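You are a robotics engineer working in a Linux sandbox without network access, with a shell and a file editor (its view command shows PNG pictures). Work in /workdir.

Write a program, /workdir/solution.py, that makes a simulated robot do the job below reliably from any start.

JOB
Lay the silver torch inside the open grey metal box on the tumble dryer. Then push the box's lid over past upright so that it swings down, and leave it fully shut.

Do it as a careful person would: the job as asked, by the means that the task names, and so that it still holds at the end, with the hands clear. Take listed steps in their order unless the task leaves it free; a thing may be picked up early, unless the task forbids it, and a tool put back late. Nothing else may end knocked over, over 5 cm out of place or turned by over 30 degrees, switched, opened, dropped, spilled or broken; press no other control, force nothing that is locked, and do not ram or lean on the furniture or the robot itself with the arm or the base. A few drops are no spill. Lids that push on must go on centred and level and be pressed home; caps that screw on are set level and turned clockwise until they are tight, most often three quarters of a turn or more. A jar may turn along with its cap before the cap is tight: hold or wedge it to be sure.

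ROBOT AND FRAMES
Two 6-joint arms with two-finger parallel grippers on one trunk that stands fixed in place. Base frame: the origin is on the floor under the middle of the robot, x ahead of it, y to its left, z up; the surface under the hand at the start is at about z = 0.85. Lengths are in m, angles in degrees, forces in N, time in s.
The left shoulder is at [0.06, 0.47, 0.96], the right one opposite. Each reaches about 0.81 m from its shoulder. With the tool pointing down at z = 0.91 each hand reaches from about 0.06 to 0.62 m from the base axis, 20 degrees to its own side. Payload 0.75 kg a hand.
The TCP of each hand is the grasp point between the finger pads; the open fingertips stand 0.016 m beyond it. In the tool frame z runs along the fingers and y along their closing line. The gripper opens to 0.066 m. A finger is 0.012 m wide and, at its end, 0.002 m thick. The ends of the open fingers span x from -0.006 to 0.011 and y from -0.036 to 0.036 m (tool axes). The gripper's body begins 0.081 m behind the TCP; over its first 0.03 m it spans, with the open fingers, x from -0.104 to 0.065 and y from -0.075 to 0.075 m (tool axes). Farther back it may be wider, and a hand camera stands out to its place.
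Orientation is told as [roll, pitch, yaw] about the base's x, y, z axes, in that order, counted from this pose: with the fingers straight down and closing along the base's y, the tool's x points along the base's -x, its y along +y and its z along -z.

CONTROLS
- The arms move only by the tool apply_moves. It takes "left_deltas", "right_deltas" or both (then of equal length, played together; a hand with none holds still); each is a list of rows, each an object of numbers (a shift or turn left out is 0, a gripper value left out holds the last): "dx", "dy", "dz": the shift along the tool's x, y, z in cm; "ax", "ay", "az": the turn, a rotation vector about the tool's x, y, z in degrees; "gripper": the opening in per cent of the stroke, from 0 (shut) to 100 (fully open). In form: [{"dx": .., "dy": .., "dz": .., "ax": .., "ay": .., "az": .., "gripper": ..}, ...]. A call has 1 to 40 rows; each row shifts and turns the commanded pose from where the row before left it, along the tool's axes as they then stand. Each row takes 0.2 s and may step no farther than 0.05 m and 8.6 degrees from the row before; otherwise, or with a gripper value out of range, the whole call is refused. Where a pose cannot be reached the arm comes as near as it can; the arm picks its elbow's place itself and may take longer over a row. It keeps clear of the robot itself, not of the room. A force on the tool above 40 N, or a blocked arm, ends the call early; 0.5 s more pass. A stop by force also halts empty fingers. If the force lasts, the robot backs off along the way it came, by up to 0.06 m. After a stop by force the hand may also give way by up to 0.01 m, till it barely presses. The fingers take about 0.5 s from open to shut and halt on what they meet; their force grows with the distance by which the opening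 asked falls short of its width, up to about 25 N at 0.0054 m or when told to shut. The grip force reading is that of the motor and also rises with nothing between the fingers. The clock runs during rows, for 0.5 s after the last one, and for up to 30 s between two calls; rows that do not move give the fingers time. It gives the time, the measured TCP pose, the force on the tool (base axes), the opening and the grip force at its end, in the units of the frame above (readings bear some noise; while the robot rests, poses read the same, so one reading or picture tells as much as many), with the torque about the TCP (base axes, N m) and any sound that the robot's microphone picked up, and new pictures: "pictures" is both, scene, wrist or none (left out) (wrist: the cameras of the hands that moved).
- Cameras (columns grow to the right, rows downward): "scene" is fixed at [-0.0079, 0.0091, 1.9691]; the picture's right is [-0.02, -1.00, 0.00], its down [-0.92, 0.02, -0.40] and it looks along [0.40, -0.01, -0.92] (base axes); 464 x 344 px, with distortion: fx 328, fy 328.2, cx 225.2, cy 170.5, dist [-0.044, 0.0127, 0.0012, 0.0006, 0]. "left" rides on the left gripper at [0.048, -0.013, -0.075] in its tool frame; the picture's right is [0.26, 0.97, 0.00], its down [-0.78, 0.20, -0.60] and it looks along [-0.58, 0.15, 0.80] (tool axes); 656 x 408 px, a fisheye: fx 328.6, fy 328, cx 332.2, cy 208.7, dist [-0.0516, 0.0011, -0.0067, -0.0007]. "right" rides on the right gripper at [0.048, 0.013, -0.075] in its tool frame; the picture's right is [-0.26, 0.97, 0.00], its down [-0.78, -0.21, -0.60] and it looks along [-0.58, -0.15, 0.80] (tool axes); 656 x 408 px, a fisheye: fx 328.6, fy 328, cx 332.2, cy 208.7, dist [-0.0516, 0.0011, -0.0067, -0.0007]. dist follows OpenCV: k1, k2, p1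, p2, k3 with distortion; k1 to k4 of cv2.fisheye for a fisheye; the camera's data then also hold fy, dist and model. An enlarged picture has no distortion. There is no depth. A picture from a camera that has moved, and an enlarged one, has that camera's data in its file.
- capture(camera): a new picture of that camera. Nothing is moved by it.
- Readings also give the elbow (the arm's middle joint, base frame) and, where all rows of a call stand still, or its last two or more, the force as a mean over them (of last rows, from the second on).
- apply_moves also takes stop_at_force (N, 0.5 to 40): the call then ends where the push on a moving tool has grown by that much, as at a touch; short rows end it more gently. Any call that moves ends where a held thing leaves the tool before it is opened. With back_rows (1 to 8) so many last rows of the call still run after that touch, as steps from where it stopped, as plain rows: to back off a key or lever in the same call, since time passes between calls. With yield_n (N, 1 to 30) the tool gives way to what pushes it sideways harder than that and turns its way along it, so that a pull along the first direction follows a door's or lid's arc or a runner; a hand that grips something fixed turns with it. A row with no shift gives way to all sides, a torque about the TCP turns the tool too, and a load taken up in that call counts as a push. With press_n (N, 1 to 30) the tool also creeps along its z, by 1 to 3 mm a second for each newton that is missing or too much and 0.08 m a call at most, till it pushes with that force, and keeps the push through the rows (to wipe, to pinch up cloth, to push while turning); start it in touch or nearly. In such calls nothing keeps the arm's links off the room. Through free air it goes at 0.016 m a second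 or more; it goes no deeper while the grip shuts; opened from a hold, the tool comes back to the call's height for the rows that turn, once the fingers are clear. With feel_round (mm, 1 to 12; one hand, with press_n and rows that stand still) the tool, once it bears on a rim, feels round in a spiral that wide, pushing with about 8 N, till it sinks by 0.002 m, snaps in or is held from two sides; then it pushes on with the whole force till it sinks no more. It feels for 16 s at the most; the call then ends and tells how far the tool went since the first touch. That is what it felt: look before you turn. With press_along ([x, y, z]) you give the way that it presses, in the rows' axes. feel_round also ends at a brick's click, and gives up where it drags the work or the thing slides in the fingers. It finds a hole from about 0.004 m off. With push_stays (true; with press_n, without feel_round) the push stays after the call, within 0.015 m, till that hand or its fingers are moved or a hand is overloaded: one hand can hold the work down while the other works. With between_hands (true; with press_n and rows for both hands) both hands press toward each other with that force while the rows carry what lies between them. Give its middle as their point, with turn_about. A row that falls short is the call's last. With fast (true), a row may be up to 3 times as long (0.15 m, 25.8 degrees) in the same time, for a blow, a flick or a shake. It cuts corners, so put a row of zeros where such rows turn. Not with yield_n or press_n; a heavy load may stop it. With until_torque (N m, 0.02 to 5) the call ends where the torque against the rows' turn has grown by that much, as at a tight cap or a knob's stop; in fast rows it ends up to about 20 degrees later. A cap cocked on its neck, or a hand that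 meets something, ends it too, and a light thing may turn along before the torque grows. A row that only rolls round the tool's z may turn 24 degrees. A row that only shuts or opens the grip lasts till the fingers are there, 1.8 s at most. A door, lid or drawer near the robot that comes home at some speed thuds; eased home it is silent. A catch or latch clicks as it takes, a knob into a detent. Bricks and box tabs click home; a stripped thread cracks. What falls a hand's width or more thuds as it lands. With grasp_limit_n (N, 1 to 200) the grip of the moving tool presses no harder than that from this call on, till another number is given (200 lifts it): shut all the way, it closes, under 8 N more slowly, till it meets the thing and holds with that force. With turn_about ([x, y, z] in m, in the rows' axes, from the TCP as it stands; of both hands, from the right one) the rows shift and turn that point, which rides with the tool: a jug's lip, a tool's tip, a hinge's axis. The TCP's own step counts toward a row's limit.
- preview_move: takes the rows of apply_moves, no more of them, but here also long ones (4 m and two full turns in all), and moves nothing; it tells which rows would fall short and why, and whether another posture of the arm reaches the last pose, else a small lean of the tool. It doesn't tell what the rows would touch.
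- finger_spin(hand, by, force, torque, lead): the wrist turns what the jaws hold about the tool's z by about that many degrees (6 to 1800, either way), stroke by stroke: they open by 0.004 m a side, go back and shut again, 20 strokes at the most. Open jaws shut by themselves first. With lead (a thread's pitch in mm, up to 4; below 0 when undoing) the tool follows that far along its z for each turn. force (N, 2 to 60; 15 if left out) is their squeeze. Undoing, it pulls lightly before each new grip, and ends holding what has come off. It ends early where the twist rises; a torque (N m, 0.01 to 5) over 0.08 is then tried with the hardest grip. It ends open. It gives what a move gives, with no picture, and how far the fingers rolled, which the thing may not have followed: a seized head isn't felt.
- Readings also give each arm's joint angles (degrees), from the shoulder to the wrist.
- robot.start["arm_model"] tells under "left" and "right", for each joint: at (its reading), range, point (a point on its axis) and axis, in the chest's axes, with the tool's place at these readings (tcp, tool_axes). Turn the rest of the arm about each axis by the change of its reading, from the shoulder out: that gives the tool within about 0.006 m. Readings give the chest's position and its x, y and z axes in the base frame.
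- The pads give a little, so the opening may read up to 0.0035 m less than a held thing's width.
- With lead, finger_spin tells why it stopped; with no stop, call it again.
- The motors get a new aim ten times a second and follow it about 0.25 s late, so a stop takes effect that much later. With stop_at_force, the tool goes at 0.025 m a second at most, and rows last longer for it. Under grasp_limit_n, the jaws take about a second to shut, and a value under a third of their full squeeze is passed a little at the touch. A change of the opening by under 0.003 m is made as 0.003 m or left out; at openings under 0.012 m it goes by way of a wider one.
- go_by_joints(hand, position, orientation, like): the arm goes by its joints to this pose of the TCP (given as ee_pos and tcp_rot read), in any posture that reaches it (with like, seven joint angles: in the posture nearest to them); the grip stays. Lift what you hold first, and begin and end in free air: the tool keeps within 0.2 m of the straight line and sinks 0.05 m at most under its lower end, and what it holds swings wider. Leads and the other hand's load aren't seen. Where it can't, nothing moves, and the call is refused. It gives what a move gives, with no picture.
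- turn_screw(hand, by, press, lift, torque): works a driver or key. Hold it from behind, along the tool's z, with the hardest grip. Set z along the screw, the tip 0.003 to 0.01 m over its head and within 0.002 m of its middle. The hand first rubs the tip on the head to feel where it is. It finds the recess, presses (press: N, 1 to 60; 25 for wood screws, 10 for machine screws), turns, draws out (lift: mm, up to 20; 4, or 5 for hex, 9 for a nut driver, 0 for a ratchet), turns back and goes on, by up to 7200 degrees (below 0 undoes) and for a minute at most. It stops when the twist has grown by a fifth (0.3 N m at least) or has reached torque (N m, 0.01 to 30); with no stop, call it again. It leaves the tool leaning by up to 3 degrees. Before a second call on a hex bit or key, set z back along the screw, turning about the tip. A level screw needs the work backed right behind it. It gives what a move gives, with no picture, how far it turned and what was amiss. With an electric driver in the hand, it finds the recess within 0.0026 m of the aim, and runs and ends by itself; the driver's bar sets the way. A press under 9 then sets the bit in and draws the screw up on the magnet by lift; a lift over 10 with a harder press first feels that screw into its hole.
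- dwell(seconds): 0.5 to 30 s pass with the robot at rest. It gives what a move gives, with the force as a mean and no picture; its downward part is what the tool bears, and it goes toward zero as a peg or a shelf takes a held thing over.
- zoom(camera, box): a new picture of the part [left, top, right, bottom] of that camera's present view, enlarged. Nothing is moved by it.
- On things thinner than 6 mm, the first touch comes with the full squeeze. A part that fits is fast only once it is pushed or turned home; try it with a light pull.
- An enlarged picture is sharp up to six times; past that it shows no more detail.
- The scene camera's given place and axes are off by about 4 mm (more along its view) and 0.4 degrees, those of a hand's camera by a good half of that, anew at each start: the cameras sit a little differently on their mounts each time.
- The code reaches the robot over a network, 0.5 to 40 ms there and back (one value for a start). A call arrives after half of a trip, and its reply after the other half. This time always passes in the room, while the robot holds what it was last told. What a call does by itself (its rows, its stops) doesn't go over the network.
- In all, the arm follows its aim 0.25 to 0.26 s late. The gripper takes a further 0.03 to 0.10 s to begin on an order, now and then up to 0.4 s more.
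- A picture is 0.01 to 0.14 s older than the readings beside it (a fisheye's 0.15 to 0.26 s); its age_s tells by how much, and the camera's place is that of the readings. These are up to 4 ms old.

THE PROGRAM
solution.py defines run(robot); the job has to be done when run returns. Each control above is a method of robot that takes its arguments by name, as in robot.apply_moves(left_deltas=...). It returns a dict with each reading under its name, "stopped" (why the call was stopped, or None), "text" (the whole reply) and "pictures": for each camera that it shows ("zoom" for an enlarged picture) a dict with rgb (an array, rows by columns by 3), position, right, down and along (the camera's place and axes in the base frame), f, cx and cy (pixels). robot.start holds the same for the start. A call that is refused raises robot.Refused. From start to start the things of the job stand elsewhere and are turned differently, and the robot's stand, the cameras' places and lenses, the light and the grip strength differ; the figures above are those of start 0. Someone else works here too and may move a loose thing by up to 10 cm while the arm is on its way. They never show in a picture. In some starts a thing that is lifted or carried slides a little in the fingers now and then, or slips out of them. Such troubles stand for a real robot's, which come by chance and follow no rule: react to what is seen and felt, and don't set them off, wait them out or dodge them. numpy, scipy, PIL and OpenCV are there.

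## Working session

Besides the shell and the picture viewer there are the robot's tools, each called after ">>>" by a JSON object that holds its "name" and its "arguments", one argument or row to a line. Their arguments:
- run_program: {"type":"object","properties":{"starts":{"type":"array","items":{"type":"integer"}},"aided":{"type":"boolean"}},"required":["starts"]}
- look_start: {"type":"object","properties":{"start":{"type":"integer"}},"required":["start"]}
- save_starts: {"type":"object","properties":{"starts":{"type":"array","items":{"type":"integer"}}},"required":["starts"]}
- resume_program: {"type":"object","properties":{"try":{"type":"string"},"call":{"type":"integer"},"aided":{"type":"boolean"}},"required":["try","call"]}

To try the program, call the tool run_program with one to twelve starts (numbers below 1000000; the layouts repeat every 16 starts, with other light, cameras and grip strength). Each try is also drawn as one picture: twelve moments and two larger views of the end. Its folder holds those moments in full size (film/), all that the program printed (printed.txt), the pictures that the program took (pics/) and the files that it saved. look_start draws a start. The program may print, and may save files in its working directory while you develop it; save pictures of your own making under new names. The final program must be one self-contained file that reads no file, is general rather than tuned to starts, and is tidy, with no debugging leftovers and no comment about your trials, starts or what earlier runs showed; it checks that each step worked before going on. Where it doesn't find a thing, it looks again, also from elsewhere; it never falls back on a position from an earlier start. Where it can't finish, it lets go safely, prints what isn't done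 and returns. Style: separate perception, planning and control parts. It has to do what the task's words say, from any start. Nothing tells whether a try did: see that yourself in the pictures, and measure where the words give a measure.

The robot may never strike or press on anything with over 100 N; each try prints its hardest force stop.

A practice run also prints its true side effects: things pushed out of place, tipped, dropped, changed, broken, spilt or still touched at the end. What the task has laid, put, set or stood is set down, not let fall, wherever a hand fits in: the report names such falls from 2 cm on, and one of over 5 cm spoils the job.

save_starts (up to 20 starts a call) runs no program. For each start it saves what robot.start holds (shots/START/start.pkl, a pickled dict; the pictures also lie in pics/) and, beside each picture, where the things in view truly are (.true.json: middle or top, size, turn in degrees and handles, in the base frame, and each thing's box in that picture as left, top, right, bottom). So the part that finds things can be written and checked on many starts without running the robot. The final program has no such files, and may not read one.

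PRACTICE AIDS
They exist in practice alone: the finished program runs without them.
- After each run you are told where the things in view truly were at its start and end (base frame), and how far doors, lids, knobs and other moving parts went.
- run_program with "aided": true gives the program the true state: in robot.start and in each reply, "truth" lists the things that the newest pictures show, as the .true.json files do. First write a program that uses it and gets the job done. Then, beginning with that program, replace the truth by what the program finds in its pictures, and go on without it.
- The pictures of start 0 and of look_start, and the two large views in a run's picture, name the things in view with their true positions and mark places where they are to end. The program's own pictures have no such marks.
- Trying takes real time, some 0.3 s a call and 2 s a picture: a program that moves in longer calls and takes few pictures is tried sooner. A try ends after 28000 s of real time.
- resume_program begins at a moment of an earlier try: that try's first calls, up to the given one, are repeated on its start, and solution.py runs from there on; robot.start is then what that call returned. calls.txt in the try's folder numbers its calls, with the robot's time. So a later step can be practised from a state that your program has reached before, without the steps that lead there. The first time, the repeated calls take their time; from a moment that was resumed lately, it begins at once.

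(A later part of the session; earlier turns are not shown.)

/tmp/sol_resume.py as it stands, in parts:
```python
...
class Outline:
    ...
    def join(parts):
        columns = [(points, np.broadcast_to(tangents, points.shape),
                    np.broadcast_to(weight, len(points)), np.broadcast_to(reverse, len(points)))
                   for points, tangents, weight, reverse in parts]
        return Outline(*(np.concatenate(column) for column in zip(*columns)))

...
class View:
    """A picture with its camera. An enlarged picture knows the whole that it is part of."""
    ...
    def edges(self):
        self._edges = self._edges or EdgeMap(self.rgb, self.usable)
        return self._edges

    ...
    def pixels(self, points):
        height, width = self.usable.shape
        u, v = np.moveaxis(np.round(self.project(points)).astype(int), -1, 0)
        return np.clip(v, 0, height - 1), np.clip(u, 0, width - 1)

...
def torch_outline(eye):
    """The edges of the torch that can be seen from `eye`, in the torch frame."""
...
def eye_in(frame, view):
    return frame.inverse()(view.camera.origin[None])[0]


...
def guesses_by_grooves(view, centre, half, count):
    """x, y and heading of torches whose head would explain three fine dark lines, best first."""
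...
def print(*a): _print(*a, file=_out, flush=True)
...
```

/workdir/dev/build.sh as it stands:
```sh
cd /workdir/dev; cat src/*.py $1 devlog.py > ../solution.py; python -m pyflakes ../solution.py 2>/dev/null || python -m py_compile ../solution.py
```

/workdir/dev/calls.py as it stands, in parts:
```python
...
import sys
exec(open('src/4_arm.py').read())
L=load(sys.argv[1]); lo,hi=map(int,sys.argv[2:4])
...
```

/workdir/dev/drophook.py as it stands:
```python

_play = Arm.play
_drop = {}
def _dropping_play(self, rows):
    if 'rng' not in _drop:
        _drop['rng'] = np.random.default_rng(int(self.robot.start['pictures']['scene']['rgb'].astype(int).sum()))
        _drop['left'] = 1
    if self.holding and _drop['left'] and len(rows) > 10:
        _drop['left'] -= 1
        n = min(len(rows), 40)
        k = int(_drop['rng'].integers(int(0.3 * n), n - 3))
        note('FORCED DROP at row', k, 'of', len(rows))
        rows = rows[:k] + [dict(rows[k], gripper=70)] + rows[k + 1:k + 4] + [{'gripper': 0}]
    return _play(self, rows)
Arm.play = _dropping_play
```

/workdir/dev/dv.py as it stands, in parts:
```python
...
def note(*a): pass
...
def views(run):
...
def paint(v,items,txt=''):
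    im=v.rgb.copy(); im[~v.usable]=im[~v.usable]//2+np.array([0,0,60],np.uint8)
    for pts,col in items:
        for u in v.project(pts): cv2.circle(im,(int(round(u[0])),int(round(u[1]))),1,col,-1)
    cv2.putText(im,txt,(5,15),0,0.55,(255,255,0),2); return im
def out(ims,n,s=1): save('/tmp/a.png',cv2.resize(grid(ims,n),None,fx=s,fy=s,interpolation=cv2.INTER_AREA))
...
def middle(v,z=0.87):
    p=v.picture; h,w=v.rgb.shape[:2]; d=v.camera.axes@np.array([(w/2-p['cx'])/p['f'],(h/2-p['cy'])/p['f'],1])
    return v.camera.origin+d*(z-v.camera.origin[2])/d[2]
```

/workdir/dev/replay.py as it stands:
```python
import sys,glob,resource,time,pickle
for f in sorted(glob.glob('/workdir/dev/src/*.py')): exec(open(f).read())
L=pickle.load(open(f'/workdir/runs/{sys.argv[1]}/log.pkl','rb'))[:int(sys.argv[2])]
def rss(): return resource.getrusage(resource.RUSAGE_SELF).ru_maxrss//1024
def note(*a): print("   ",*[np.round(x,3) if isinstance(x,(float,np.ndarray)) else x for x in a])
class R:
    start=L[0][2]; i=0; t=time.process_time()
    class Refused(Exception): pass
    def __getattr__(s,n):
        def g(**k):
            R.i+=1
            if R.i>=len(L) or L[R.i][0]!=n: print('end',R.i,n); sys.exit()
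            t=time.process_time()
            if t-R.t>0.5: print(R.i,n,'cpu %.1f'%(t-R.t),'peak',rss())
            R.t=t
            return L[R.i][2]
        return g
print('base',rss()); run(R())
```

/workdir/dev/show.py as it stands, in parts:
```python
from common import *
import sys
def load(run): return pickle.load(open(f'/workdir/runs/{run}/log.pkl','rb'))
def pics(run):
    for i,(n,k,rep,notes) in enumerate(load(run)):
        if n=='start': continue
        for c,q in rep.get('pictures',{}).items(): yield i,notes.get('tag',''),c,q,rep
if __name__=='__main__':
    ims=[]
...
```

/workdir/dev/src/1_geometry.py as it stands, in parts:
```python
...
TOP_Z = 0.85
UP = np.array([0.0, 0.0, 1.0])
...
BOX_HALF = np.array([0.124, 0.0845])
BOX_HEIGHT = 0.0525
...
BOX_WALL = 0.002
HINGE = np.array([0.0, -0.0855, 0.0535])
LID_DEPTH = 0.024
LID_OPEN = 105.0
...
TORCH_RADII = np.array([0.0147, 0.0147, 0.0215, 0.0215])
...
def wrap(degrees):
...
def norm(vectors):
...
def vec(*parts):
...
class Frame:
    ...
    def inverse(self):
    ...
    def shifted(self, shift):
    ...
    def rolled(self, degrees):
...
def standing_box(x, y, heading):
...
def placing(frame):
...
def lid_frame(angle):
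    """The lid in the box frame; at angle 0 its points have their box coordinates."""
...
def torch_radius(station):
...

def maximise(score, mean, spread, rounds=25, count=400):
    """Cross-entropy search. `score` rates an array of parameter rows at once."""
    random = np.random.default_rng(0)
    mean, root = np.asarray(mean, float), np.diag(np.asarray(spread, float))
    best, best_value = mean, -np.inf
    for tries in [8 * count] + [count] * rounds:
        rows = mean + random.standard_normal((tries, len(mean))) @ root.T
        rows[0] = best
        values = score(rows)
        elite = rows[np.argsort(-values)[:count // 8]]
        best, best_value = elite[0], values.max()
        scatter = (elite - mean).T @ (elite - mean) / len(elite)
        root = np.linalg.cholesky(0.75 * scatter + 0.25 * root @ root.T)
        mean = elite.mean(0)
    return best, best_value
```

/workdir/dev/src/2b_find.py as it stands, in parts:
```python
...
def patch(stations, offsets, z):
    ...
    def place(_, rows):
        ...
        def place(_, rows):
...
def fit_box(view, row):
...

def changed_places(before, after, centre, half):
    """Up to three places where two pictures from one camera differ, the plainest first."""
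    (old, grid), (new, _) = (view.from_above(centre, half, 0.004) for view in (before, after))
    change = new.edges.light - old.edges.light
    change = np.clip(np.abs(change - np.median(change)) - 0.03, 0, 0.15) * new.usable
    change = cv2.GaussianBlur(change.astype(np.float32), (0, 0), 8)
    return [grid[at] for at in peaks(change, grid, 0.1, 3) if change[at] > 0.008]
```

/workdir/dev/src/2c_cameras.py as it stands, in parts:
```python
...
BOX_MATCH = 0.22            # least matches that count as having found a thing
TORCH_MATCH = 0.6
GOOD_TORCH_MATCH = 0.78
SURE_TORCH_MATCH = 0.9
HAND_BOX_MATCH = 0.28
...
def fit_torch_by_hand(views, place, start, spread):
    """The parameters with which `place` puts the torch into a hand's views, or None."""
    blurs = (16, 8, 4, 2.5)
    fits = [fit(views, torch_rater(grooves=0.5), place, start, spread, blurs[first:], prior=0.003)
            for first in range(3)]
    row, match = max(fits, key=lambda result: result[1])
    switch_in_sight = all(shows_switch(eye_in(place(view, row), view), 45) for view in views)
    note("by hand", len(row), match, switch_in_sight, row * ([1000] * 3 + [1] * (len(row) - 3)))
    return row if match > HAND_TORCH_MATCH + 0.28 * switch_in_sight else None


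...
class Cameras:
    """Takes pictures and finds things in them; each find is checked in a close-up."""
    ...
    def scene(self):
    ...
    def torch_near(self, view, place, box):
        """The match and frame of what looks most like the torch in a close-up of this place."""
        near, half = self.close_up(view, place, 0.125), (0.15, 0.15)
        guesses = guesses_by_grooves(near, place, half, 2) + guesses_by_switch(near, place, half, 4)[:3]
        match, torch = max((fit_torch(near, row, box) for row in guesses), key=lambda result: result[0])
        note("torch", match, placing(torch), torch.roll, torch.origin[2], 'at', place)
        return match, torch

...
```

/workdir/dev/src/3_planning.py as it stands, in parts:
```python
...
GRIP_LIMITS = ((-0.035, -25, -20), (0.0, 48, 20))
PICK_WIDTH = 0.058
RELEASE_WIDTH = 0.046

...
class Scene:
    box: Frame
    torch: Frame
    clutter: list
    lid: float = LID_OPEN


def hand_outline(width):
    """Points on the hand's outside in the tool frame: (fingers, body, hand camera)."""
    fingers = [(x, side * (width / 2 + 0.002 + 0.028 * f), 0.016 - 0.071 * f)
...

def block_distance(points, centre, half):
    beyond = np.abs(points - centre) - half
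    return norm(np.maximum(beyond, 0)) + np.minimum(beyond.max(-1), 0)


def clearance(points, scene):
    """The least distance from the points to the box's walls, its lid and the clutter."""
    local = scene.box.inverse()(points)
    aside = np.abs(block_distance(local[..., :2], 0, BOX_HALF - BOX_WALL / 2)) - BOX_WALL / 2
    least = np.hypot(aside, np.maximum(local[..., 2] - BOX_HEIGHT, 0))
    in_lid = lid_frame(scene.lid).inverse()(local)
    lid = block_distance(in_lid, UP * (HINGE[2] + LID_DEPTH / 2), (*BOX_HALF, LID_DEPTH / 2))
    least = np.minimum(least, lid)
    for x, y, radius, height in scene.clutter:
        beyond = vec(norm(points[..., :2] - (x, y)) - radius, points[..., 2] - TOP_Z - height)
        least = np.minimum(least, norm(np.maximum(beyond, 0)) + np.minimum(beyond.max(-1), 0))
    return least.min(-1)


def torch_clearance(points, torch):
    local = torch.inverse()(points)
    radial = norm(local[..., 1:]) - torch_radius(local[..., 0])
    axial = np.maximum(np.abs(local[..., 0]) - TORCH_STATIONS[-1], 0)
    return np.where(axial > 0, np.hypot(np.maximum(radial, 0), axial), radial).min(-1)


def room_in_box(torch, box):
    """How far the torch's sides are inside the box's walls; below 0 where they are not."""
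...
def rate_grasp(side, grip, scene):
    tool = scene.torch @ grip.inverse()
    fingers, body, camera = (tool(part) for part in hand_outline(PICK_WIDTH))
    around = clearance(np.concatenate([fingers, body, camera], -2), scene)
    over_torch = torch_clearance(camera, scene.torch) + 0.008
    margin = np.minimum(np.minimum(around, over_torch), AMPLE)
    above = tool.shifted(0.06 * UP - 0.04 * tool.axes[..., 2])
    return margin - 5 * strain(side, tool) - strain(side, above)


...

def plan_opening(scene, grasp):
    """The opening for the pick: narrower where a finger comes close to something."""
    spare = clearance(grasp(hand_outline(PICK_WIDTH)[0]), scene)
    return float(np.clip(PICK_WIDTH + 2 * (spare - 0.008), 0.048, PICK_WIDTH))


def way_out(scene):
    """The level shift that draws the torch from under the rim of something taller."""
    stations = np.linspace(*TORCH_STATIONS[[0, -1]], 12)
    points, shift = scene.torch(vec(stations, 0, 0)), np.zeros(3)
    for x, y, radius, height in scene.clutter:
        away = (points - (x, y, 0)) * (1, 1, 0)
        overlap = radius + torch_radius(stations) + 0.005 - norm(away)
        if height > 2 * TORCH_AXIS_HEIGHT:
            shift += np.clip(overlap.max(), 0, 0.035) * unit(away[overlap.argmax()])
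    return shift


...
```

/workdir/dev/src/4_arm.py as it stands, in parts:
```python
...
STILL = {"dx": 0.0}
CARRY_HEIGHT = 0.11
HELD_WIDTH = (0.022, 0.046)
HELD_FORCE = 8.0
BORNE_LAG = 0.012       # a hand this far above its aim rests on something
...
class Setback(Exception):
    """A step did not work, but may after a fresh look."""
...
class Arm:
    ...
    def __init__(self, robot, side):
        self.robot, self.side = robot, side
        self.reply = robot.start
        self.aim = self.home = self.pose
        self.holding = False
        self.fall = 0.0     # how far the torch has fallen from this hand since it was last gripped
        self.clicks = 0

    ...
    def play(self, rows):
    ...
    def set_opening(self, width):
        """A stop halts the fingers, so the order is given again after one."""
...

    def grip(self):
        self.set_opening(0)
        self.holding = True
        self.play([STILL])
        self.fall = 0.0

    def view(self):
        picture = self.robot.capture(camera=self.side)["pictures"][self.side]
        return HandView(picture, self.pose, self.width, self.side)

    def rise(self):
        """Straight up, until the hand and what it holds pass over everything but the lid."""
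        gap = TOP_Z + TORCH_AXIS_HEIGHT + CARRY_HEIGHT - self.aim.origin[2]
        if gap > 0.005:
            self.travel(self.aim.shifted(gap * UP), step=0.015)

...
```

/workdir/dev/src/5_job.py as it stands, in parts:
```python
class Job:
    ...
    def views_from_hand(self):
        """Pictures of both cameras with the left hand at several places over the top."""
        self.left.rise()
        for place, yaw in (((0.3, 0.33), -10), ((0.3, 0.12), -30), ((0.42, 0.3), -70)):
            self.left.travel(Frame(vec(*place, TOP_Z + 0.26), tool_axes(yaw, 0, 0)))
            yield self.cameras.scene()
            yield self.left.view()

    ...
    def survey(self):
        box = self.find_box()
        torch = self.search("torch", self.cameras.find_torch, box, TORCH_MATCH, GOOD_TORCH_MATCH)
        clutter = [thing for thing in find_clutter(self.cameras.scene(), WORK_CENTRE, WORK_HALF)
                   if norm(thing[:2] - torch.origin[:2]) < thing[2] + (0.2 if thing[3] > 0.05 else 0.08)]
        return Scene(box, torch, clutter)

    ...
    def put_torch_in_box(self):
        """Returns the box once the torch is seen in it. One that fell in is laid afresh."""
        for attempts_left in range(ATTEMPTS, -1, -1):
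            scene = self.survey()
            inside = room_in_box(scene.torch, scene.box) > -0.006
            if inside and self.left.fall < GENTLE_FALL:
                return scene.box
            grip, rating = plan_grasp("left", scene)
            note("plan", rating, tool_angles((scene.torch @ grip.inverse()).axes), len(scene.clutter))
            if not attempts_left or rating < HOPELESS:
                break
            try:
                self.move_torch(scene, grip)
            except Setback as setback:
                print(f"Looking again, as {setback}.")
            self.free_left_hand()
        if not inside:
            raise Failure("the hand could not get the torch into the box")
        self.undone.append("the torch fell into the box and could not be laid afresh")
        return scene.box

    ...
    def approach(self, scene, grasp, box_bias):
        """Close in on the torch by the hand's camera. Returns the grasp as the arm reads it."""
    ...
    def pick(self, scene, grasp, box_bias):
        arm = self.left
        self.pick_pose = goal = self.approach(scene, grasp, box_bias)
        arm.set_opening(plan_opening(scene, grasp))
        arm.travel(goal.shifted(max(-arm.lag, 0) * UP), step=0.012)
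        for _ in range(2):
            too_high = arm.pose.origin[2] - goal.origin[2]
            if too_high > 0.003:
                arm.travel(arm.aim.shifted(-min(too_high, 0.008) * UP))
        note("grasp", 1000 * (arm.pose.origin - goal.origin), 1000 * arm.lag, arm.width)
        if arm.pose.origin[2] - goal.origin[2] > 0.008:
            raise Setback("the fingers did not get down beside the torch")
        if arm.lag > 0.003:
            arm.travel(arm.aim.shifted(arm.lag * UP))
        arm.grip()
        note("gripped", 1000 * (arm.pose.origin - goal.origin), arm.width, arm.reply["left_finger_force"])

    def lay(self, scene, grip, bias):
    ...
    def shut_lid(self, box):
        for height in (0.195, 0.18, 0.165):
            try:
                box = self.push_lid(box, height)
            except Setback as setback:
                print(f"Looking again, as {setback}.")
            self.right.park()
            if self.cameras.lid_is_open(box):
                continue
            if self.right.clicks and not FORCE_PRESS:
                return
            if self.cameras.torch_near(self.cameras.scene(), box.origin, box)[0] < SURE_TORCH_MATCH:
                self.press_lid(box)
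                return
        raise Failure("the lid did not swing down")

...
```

```bash
cd /workdir/dev; python - <<'E'
def edit(p,*pairs):
    s=open(p).read()
    for a,b in pairs:
        if isinstance(a,tuple):
            i=s.index(a[0]); j=s.index(a[1],i); s=s[:i]+b+s[j:]
        else:
            assert a in s,(p,a); s=s.replace(a,b)
    open(p,'w').write(s)
edit('src/1_geometry.py',('def maximise(','''def block_distance(beyond):
    """The distance to a block, from how far a point lies beyond each pair of its faces."""
    return norm(np.maximum(beyond, 0)) + np.minimum(beyond.max(-1), 0)


def box_distance(points, box):
    """How far the points are from the walls and the lid of the open box."""
    local = box.inverse()(points)
    aside = np.abs(block_distance(np.abs(local[..., :2]) - BOX_HALF + BOX_WALL / 2)) - BOX_WALL / 2
    walls = np.hypot(aside, np.maximum(local[..., 2] - BOX_HEIGHT, 0))
    in_lid = lid_frame(LID_OPEN).inverse()(local) - UP * (HINGE[2] + LID_DEPTH / 2)
    return np.minimum(walls, block_distance(np.abs(in_lid) - (*BOX_HALF, LID_DEPTH / 2)))


def maximise('''))
edit('src/3_planning.py',
 (('def block_distance(','def torch_clearance'),'''def clearance(points, scene):
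    """The least distance from the points to the box and the clutter."""
    least = box_distance(points, scene.box)
    for x, y, radius, height in scene.clutter:
        beyond = vec(norm(points[..., :2] - (x, y)) - radius, points[..., 2] - TOP_Z - height)
        least = np.minimum(least, block_distance(beyond))
    return least.min(-1)


'''),
 ('    lid: float = LID_OPEN\n',''),
 ('PICK_WIDTH = 0.058\n','FINGER_GAP = (0.018, 0.029)     # least and most from the torch\'s axis to an open finger\n'),
 ('''hand_outline(PICK_WIDTH))
    around = clearance(np.concatenate([fingers, body, camera], -2), scene)
''','''hand_outline(2 * FINGER_GAP[0]))
    around = np.minimum(clearance(fingers, scene) - np.ptp(FINGER_GAP),
                        clearance(np.concatenate([body, camera], -2), scene))
'''),
 (('def plan_opening(','def way_out'),'''def plan_opening(scene, grasp):
    """The sideways shift and the opening that put each finger in the middle of its room."""
    fingers = grasp(hand_outline(2 * FINGER_GAP[0])[0]).reshape(2, -1, 3)
    gaps = np.clip((TORCH_RADII[0] + FINGER_GAP[0] + clearance(fingers, scene)) / 2, *FINGER_GAP)
    return (gaps[1] - gaps[0]) / 2 * grasp.axes[:, 1], float(gaps.sum())


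'''))
edit('src/2b_find.py',('def changed_places(','''def newness(before, after, torch):
    """From 0 to 1: whether two pictures from one camera differ all along the torch's place."""
    stations = np.linspace(-0.075, 0.075, 18)
    body = patch(stations, torch_radius(stations)[:, None] * (-0.6, 0, 0.6), 0)
    change = after.edges.light - before.edges.light
    differs = np.abs(change[after.pixels(torch.rolled(-torch.roll)(body))] - np.median(change)) > 0.08
    return min(differs.reshape(3, -1).mean(-1).min() / 0.4, 1)


def intrusion(torch, box):
    """From 0 to 1: whether a torch in this place would go through the box's wall or lid."""
    stations = np.linspace(-0.065, 0.065, 14)
    depth = (torch_radius(stations) - box_distance(torch(vec(stations, 0, 0)), box)).max()
    return np.clip(depth / 0.005 - 1, 0, 1)


def changed_places('''))
edit('src/2c_cameras.py',
 ('GOOD_TORCH_MATCH = 0.78\n',''),('TORCH_MATCH = 0.6\n','TORCH_MATCH = 0.7\n'),
 ('0.28 * switch_in_sight','0.22 * switch_in_sight'),
 (('        match, torch = max((fit_torch(near','        note("torch"'),'''        found = []
        for match, torch in (fit_torch(near, row, box) for row in guesses):
            new = newness(self.first_scene, near.whole, torch) if view.name == "scene" else 0
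            found.append((match + 0.3 * (new - intrusion(torch, box)), torch))
        match, torch = max(found, key=lambda result: result[0])
'''))
edit('src/4_arm.py',
 (('    def grip(self):','    def view(self)'),'''    def grip(self):
        self.set_opening(0)
        self.play([STILL])
        if not self.grips_torch or self.width > BARREL_WIDTH:
            raise Setback("the fingers did not close on the torch alone")
        self.holding = True

'''),
 ('HELD_FORCE =','BARREL_WIDTH = 0.032\nHELD_FORCE ='),
 ('def rise(self):','def rise(self, height=CARRY_HEIGHT):'),('+ CARRY_HEIGHT - self.aim','+ height - self.aim'),
 ('CARRY_HEIGHT = 0.11\n','CARRY_HEIGHT = 0.11\nOUT_OF_BOX_HEIGHT = 0.15\n'),
 ('since it was last gripped','since it was last lifted'))
edit('src/5_job.py',
 ('GOOD_TORCH_MATCH','SURE_TORCH_MATCH'),
 ('''        self.left.rise()
        self.lay(''','''        self.left.rise(OUT_OF_BOX_HEIGHT if scene.torch_inside else CARRY_HEIGHT)
        self.left.fall = 0.0
        self.lay('''),
 ('''            inside = room_in_box(scene.torch, scene.box) > -0.006
            if inside and''','''            if scene.torch_inside and'''),
 ('if not inside:','if not scene.torch_inside:'),
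 ('''        self.pick_pose = goal = self.approach(scene, grasp, box_bias)
        arm.set_opening(plan_opening(scene, grasp))
''','''        aside, opening = plan_opening(scene, grasp)
        self.pick_pose = goal = self.approach(scene, grasp.shifted(aside), box_bias)
        arm.set_opening(opening)
'''))
edit('src/3_planning.py',('    clutter: list\n','''    clutter: list

    @property
    def torch_inside(self):
        return room_in_box(self.torch, self.box) > -0.006
'''))
E
cat > t35.py <<'E'
from dv import *
import sys
# re-rate logged torch zooms with the new cues
for run in sys.argv[1].split(','):
    L=load(run); first=View(L[0][2]['pictures']['scene'],'scene'); T={}; res=[]; box=None; n=0
    for i,(name,k,rep,notes) in enumerate(L):
        for x in rep.get('truth',[]):
            if x['name']=='torch': T=x
        P=rep.get('pictures',{}); tag=notes.get('tag','')
        if 'scene' in P: whole=View(P['scene'],'scene')
        if 'zoom' in P and 'find_box' in tag:
            z=View(P['zoom']); m=middle(z,0.91)
            box=standing_box(*(fit_box(z,placing(box) if box else np.array([m[0],m[1]+0.04,0]))[1])); n=0
        if 'zoom' in P and 'torch_near' in tag and i>30 and n<int(sys.argv[2]):
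            n+=1
            near=View(P['zoom'],'scene',whole); c=Cameras.__new__(Cameras); c.first_scene=first; c.close_up=lambda *a:near
            m,t=c.torch_near(whole,middle(near),box)
            ok=norm(t.origin[:2]-T['centre'][:2])<0.025 and abs(wrap(t.heading-T['yaw']))<15
            res.append('%s%.2f(n%.1f i%.1f)'%('TRUE ' if ok else '',m,newness(first,whole,t),intrusion(t,box)))
    print(run,'  '.join(res),flush=True)
E
(python t35.py 016_start413,016_start406 4 > /tmp/o0 2>&1 & python t35.py 016_start409,016_start427,016_start420 6 > /tmp/o1 2>&1; wait); cat /tmp/o0 /tmp/o1
```

```text
016_start413 0.60(n0.0 i0.0)  0.78(n0.0 i0.0)  0.75(n1.0 i0.0)  TRUE 0.95(n1.0 i0.0)  0.61(n0.0 i0.0)  TRUE 0.93(n1.0 i0.0)  TRUE 0.92(n1.0 i0.0)  0.63(n0.0 i0.0)  0.69(n0.0 i0.0)  0.61(n0.0 i0.0)  TRUE 0.96(n1.0 i0.0)  TRUE 0.94(n1.0 i0.0)  0.65(n0.0 i0.0)  TRUE 0.99(n1.0 i0.0)  TRUE 0.94(n1.0 i0.0)  0.79(n0.0 i0.0)  0.72(n0.0 i0.0)  0.47(n0.0 i0.0)  TRUE 0.95(n1.0 i0.0)  0.54(n0.0 i0.0)  0.69(n0.0 i0.0)  0.68(n0.0 i0.0)  TRUE 0.94(n1.0 i0.0)  0.81(n0.0 i0.0)
016_start406 0.38(n0.0 i0.0)  TRUE 1.12(n1.0 i0.0)  0.35(n0.0 i0.0)  0.54(n0.0 i0.0)  0.37(n0.0 i0.0)  TRUE 0.89(n1.0 i1.0)  TRUE 1.03(n1.0 i0.0)  0.33(n0.0 i0.0)  0.65(n1.0 i0.0)  TRUE 0.86(n1.0 i0.0)  TRUE 0.96(n1.0 i0.0)  TRUE 1.19(n1.0 i0.0)  TRUE 1.22(n1.0 i0.0)  TRUE 1.19(n1.0 i0.0)
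016_start409 0.68(n0.0 i0.0)  0.55(n0.0 i0.0)  TRUE 1.02(n1.0 i0.0)  TRUE 1.02(n1.0 i0.0)  0.38(n0.0 i0.0)  0.37(n0.0 i0.0)  0.69(n0.0 i0.0)  0.46(n0.0 i0.0)  TRUE 1.02(n1.0 i0.0)  TRUE 1.02(n1.0 i0.0)  0.36(n0.0 i0.0)  0.58(n0.0 i0.0)
016_start427 TRUE 1.09(n1.0 i0.0)  TRUE 1.07(n1.0 i0.0)  TRUE 1.08(n1.0 i0.0)  TRUE 1.06(n1.0 i0.0)  TRUE 1.07(n1.0 i0.0)  TRUE 1.09(n1.0 i0.0)  TRUE 1.09(n1.0 i0.0)  TRUE 1.11(n1.0 i0.0)  0.47(n0.0 i0.0)  TRUE 1.07(n1.0 i0.0)  TRUE 1.09(n1.0 i0.0)  0.73(n1.0 i0.0)  TRUE 0.89(n1.0 i0.0)  0.59(n1.0 i1.0)  TRUE 1.10(n1.0 i0.0)
016_start420 TRUE 1.10(n1.0 i0.0)  0.67(n1.0 i0.0)  TRUE 1.14(n1.0 i0.0)  0.48(n0.7 i0.0)  TRUE 0.77(n1.0 i0.0)  TRUE 1.07(n1.0 i0.0)  TRUE 1.31(n1.0 i0.0)  TRUE 1.23(n1.0 i0.0)
```

```bash
cd /workdir; grep -E "^ *(6[0-9]|7[0-2]) " runs/016_start406/out.txt | cut -c1-100; cd dev; python - <<'E'
from dv import *
V=[(t,v,T) for t,v,T in views('016_start406') if 'torch_near' in t and norm(middle(v)[:2]-T['torch'].origin[:2])<0.06]
ims=[]
for t,v,T in V[1:7:2]:
    m,f=max((fit_torch(v,r,T['box']) for r in guesses_by_grooves(v,middle(v),(0.15,0.15),2)),key=lambda r:r[0])
    print(round(m,2),np.round(placing(f),3),T['tt']['centre'],T['tt']['yaw'])
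    ims.append(paint(v,[(f(torch_outline(eye_in(f,v)).points),(0,255,0))]))
out(ims,3)
E
```

```text
 63 box 0.411 [0.551 -0.025 -0.217]
 65 torch 0.345 [0.410 0.350 80.9] -6.09 0.869 at [0.532 0.320 0.869]
 66 torch 0.888 [0.568 0.048 -6.7] -37.6 0.873 at [0.620 0.036 0.869]
 67 torch 0.848 [0.567 0.031 -3.5] 180 0.873 at [0.568 0.048 0.873]
 68 torch 0.323 [0.388 0.310 92.9] 31.7 0.869 at [0.452 0.260 0.869]
 69 torch 0.559 [0.748 0.706 90.0] 42.7 0.869 at [0.752 0.595 0.869]
 70 torch 0.568 [0.749 0.593 89.3] -163 0.869 at [0.762 0.451 0.869]
 71 torch 0.41 [0.385 0.345 92.8] -178 0.869 at [0.389 0.307 0.869]
 72 plan 0.0223 [-6.9 27.6 -3.5] 1
0.82 [ 0.573  0.033 -4.501] [0.568, 0.046, 0.87] -6.0
0.89 [ 0.568  0.046 -5.472] [0.562, 0.044, 0.87] -5.0
0.89 [  0.548  -0.034 -29.269] [0.543, -0.021, 0.87] -31.0
```

View /tmp/a.png

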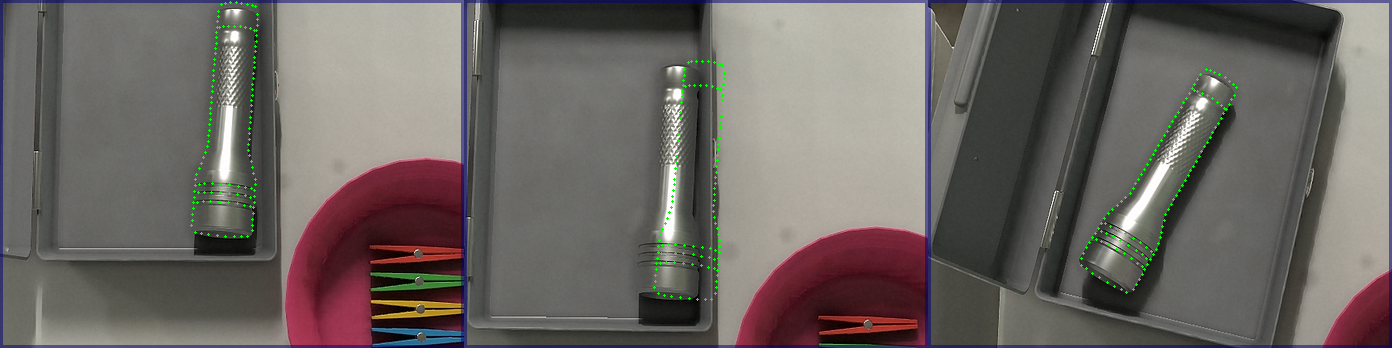

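```bash
cd /workdir/dev; python replay.py 010_start309 26 | tail -6; bash build.sh; cat drophook.py >> ../solution.py; python -m py_compile ../solution.py
```

```text
    grasp [-2.465  2.046 -0.848] -0.848 0.058
    gripped [-1.665  2.346 -1.148] 0.028 25.0
    by hand 6 0.639 True [ 9.287 -1.643  0.326  6.016 -1.753  2.278]
23 apply_moves cpu 2.1 peak 196
Looking again, as the torch is not between the fingers.
end 26 apply_moves
```

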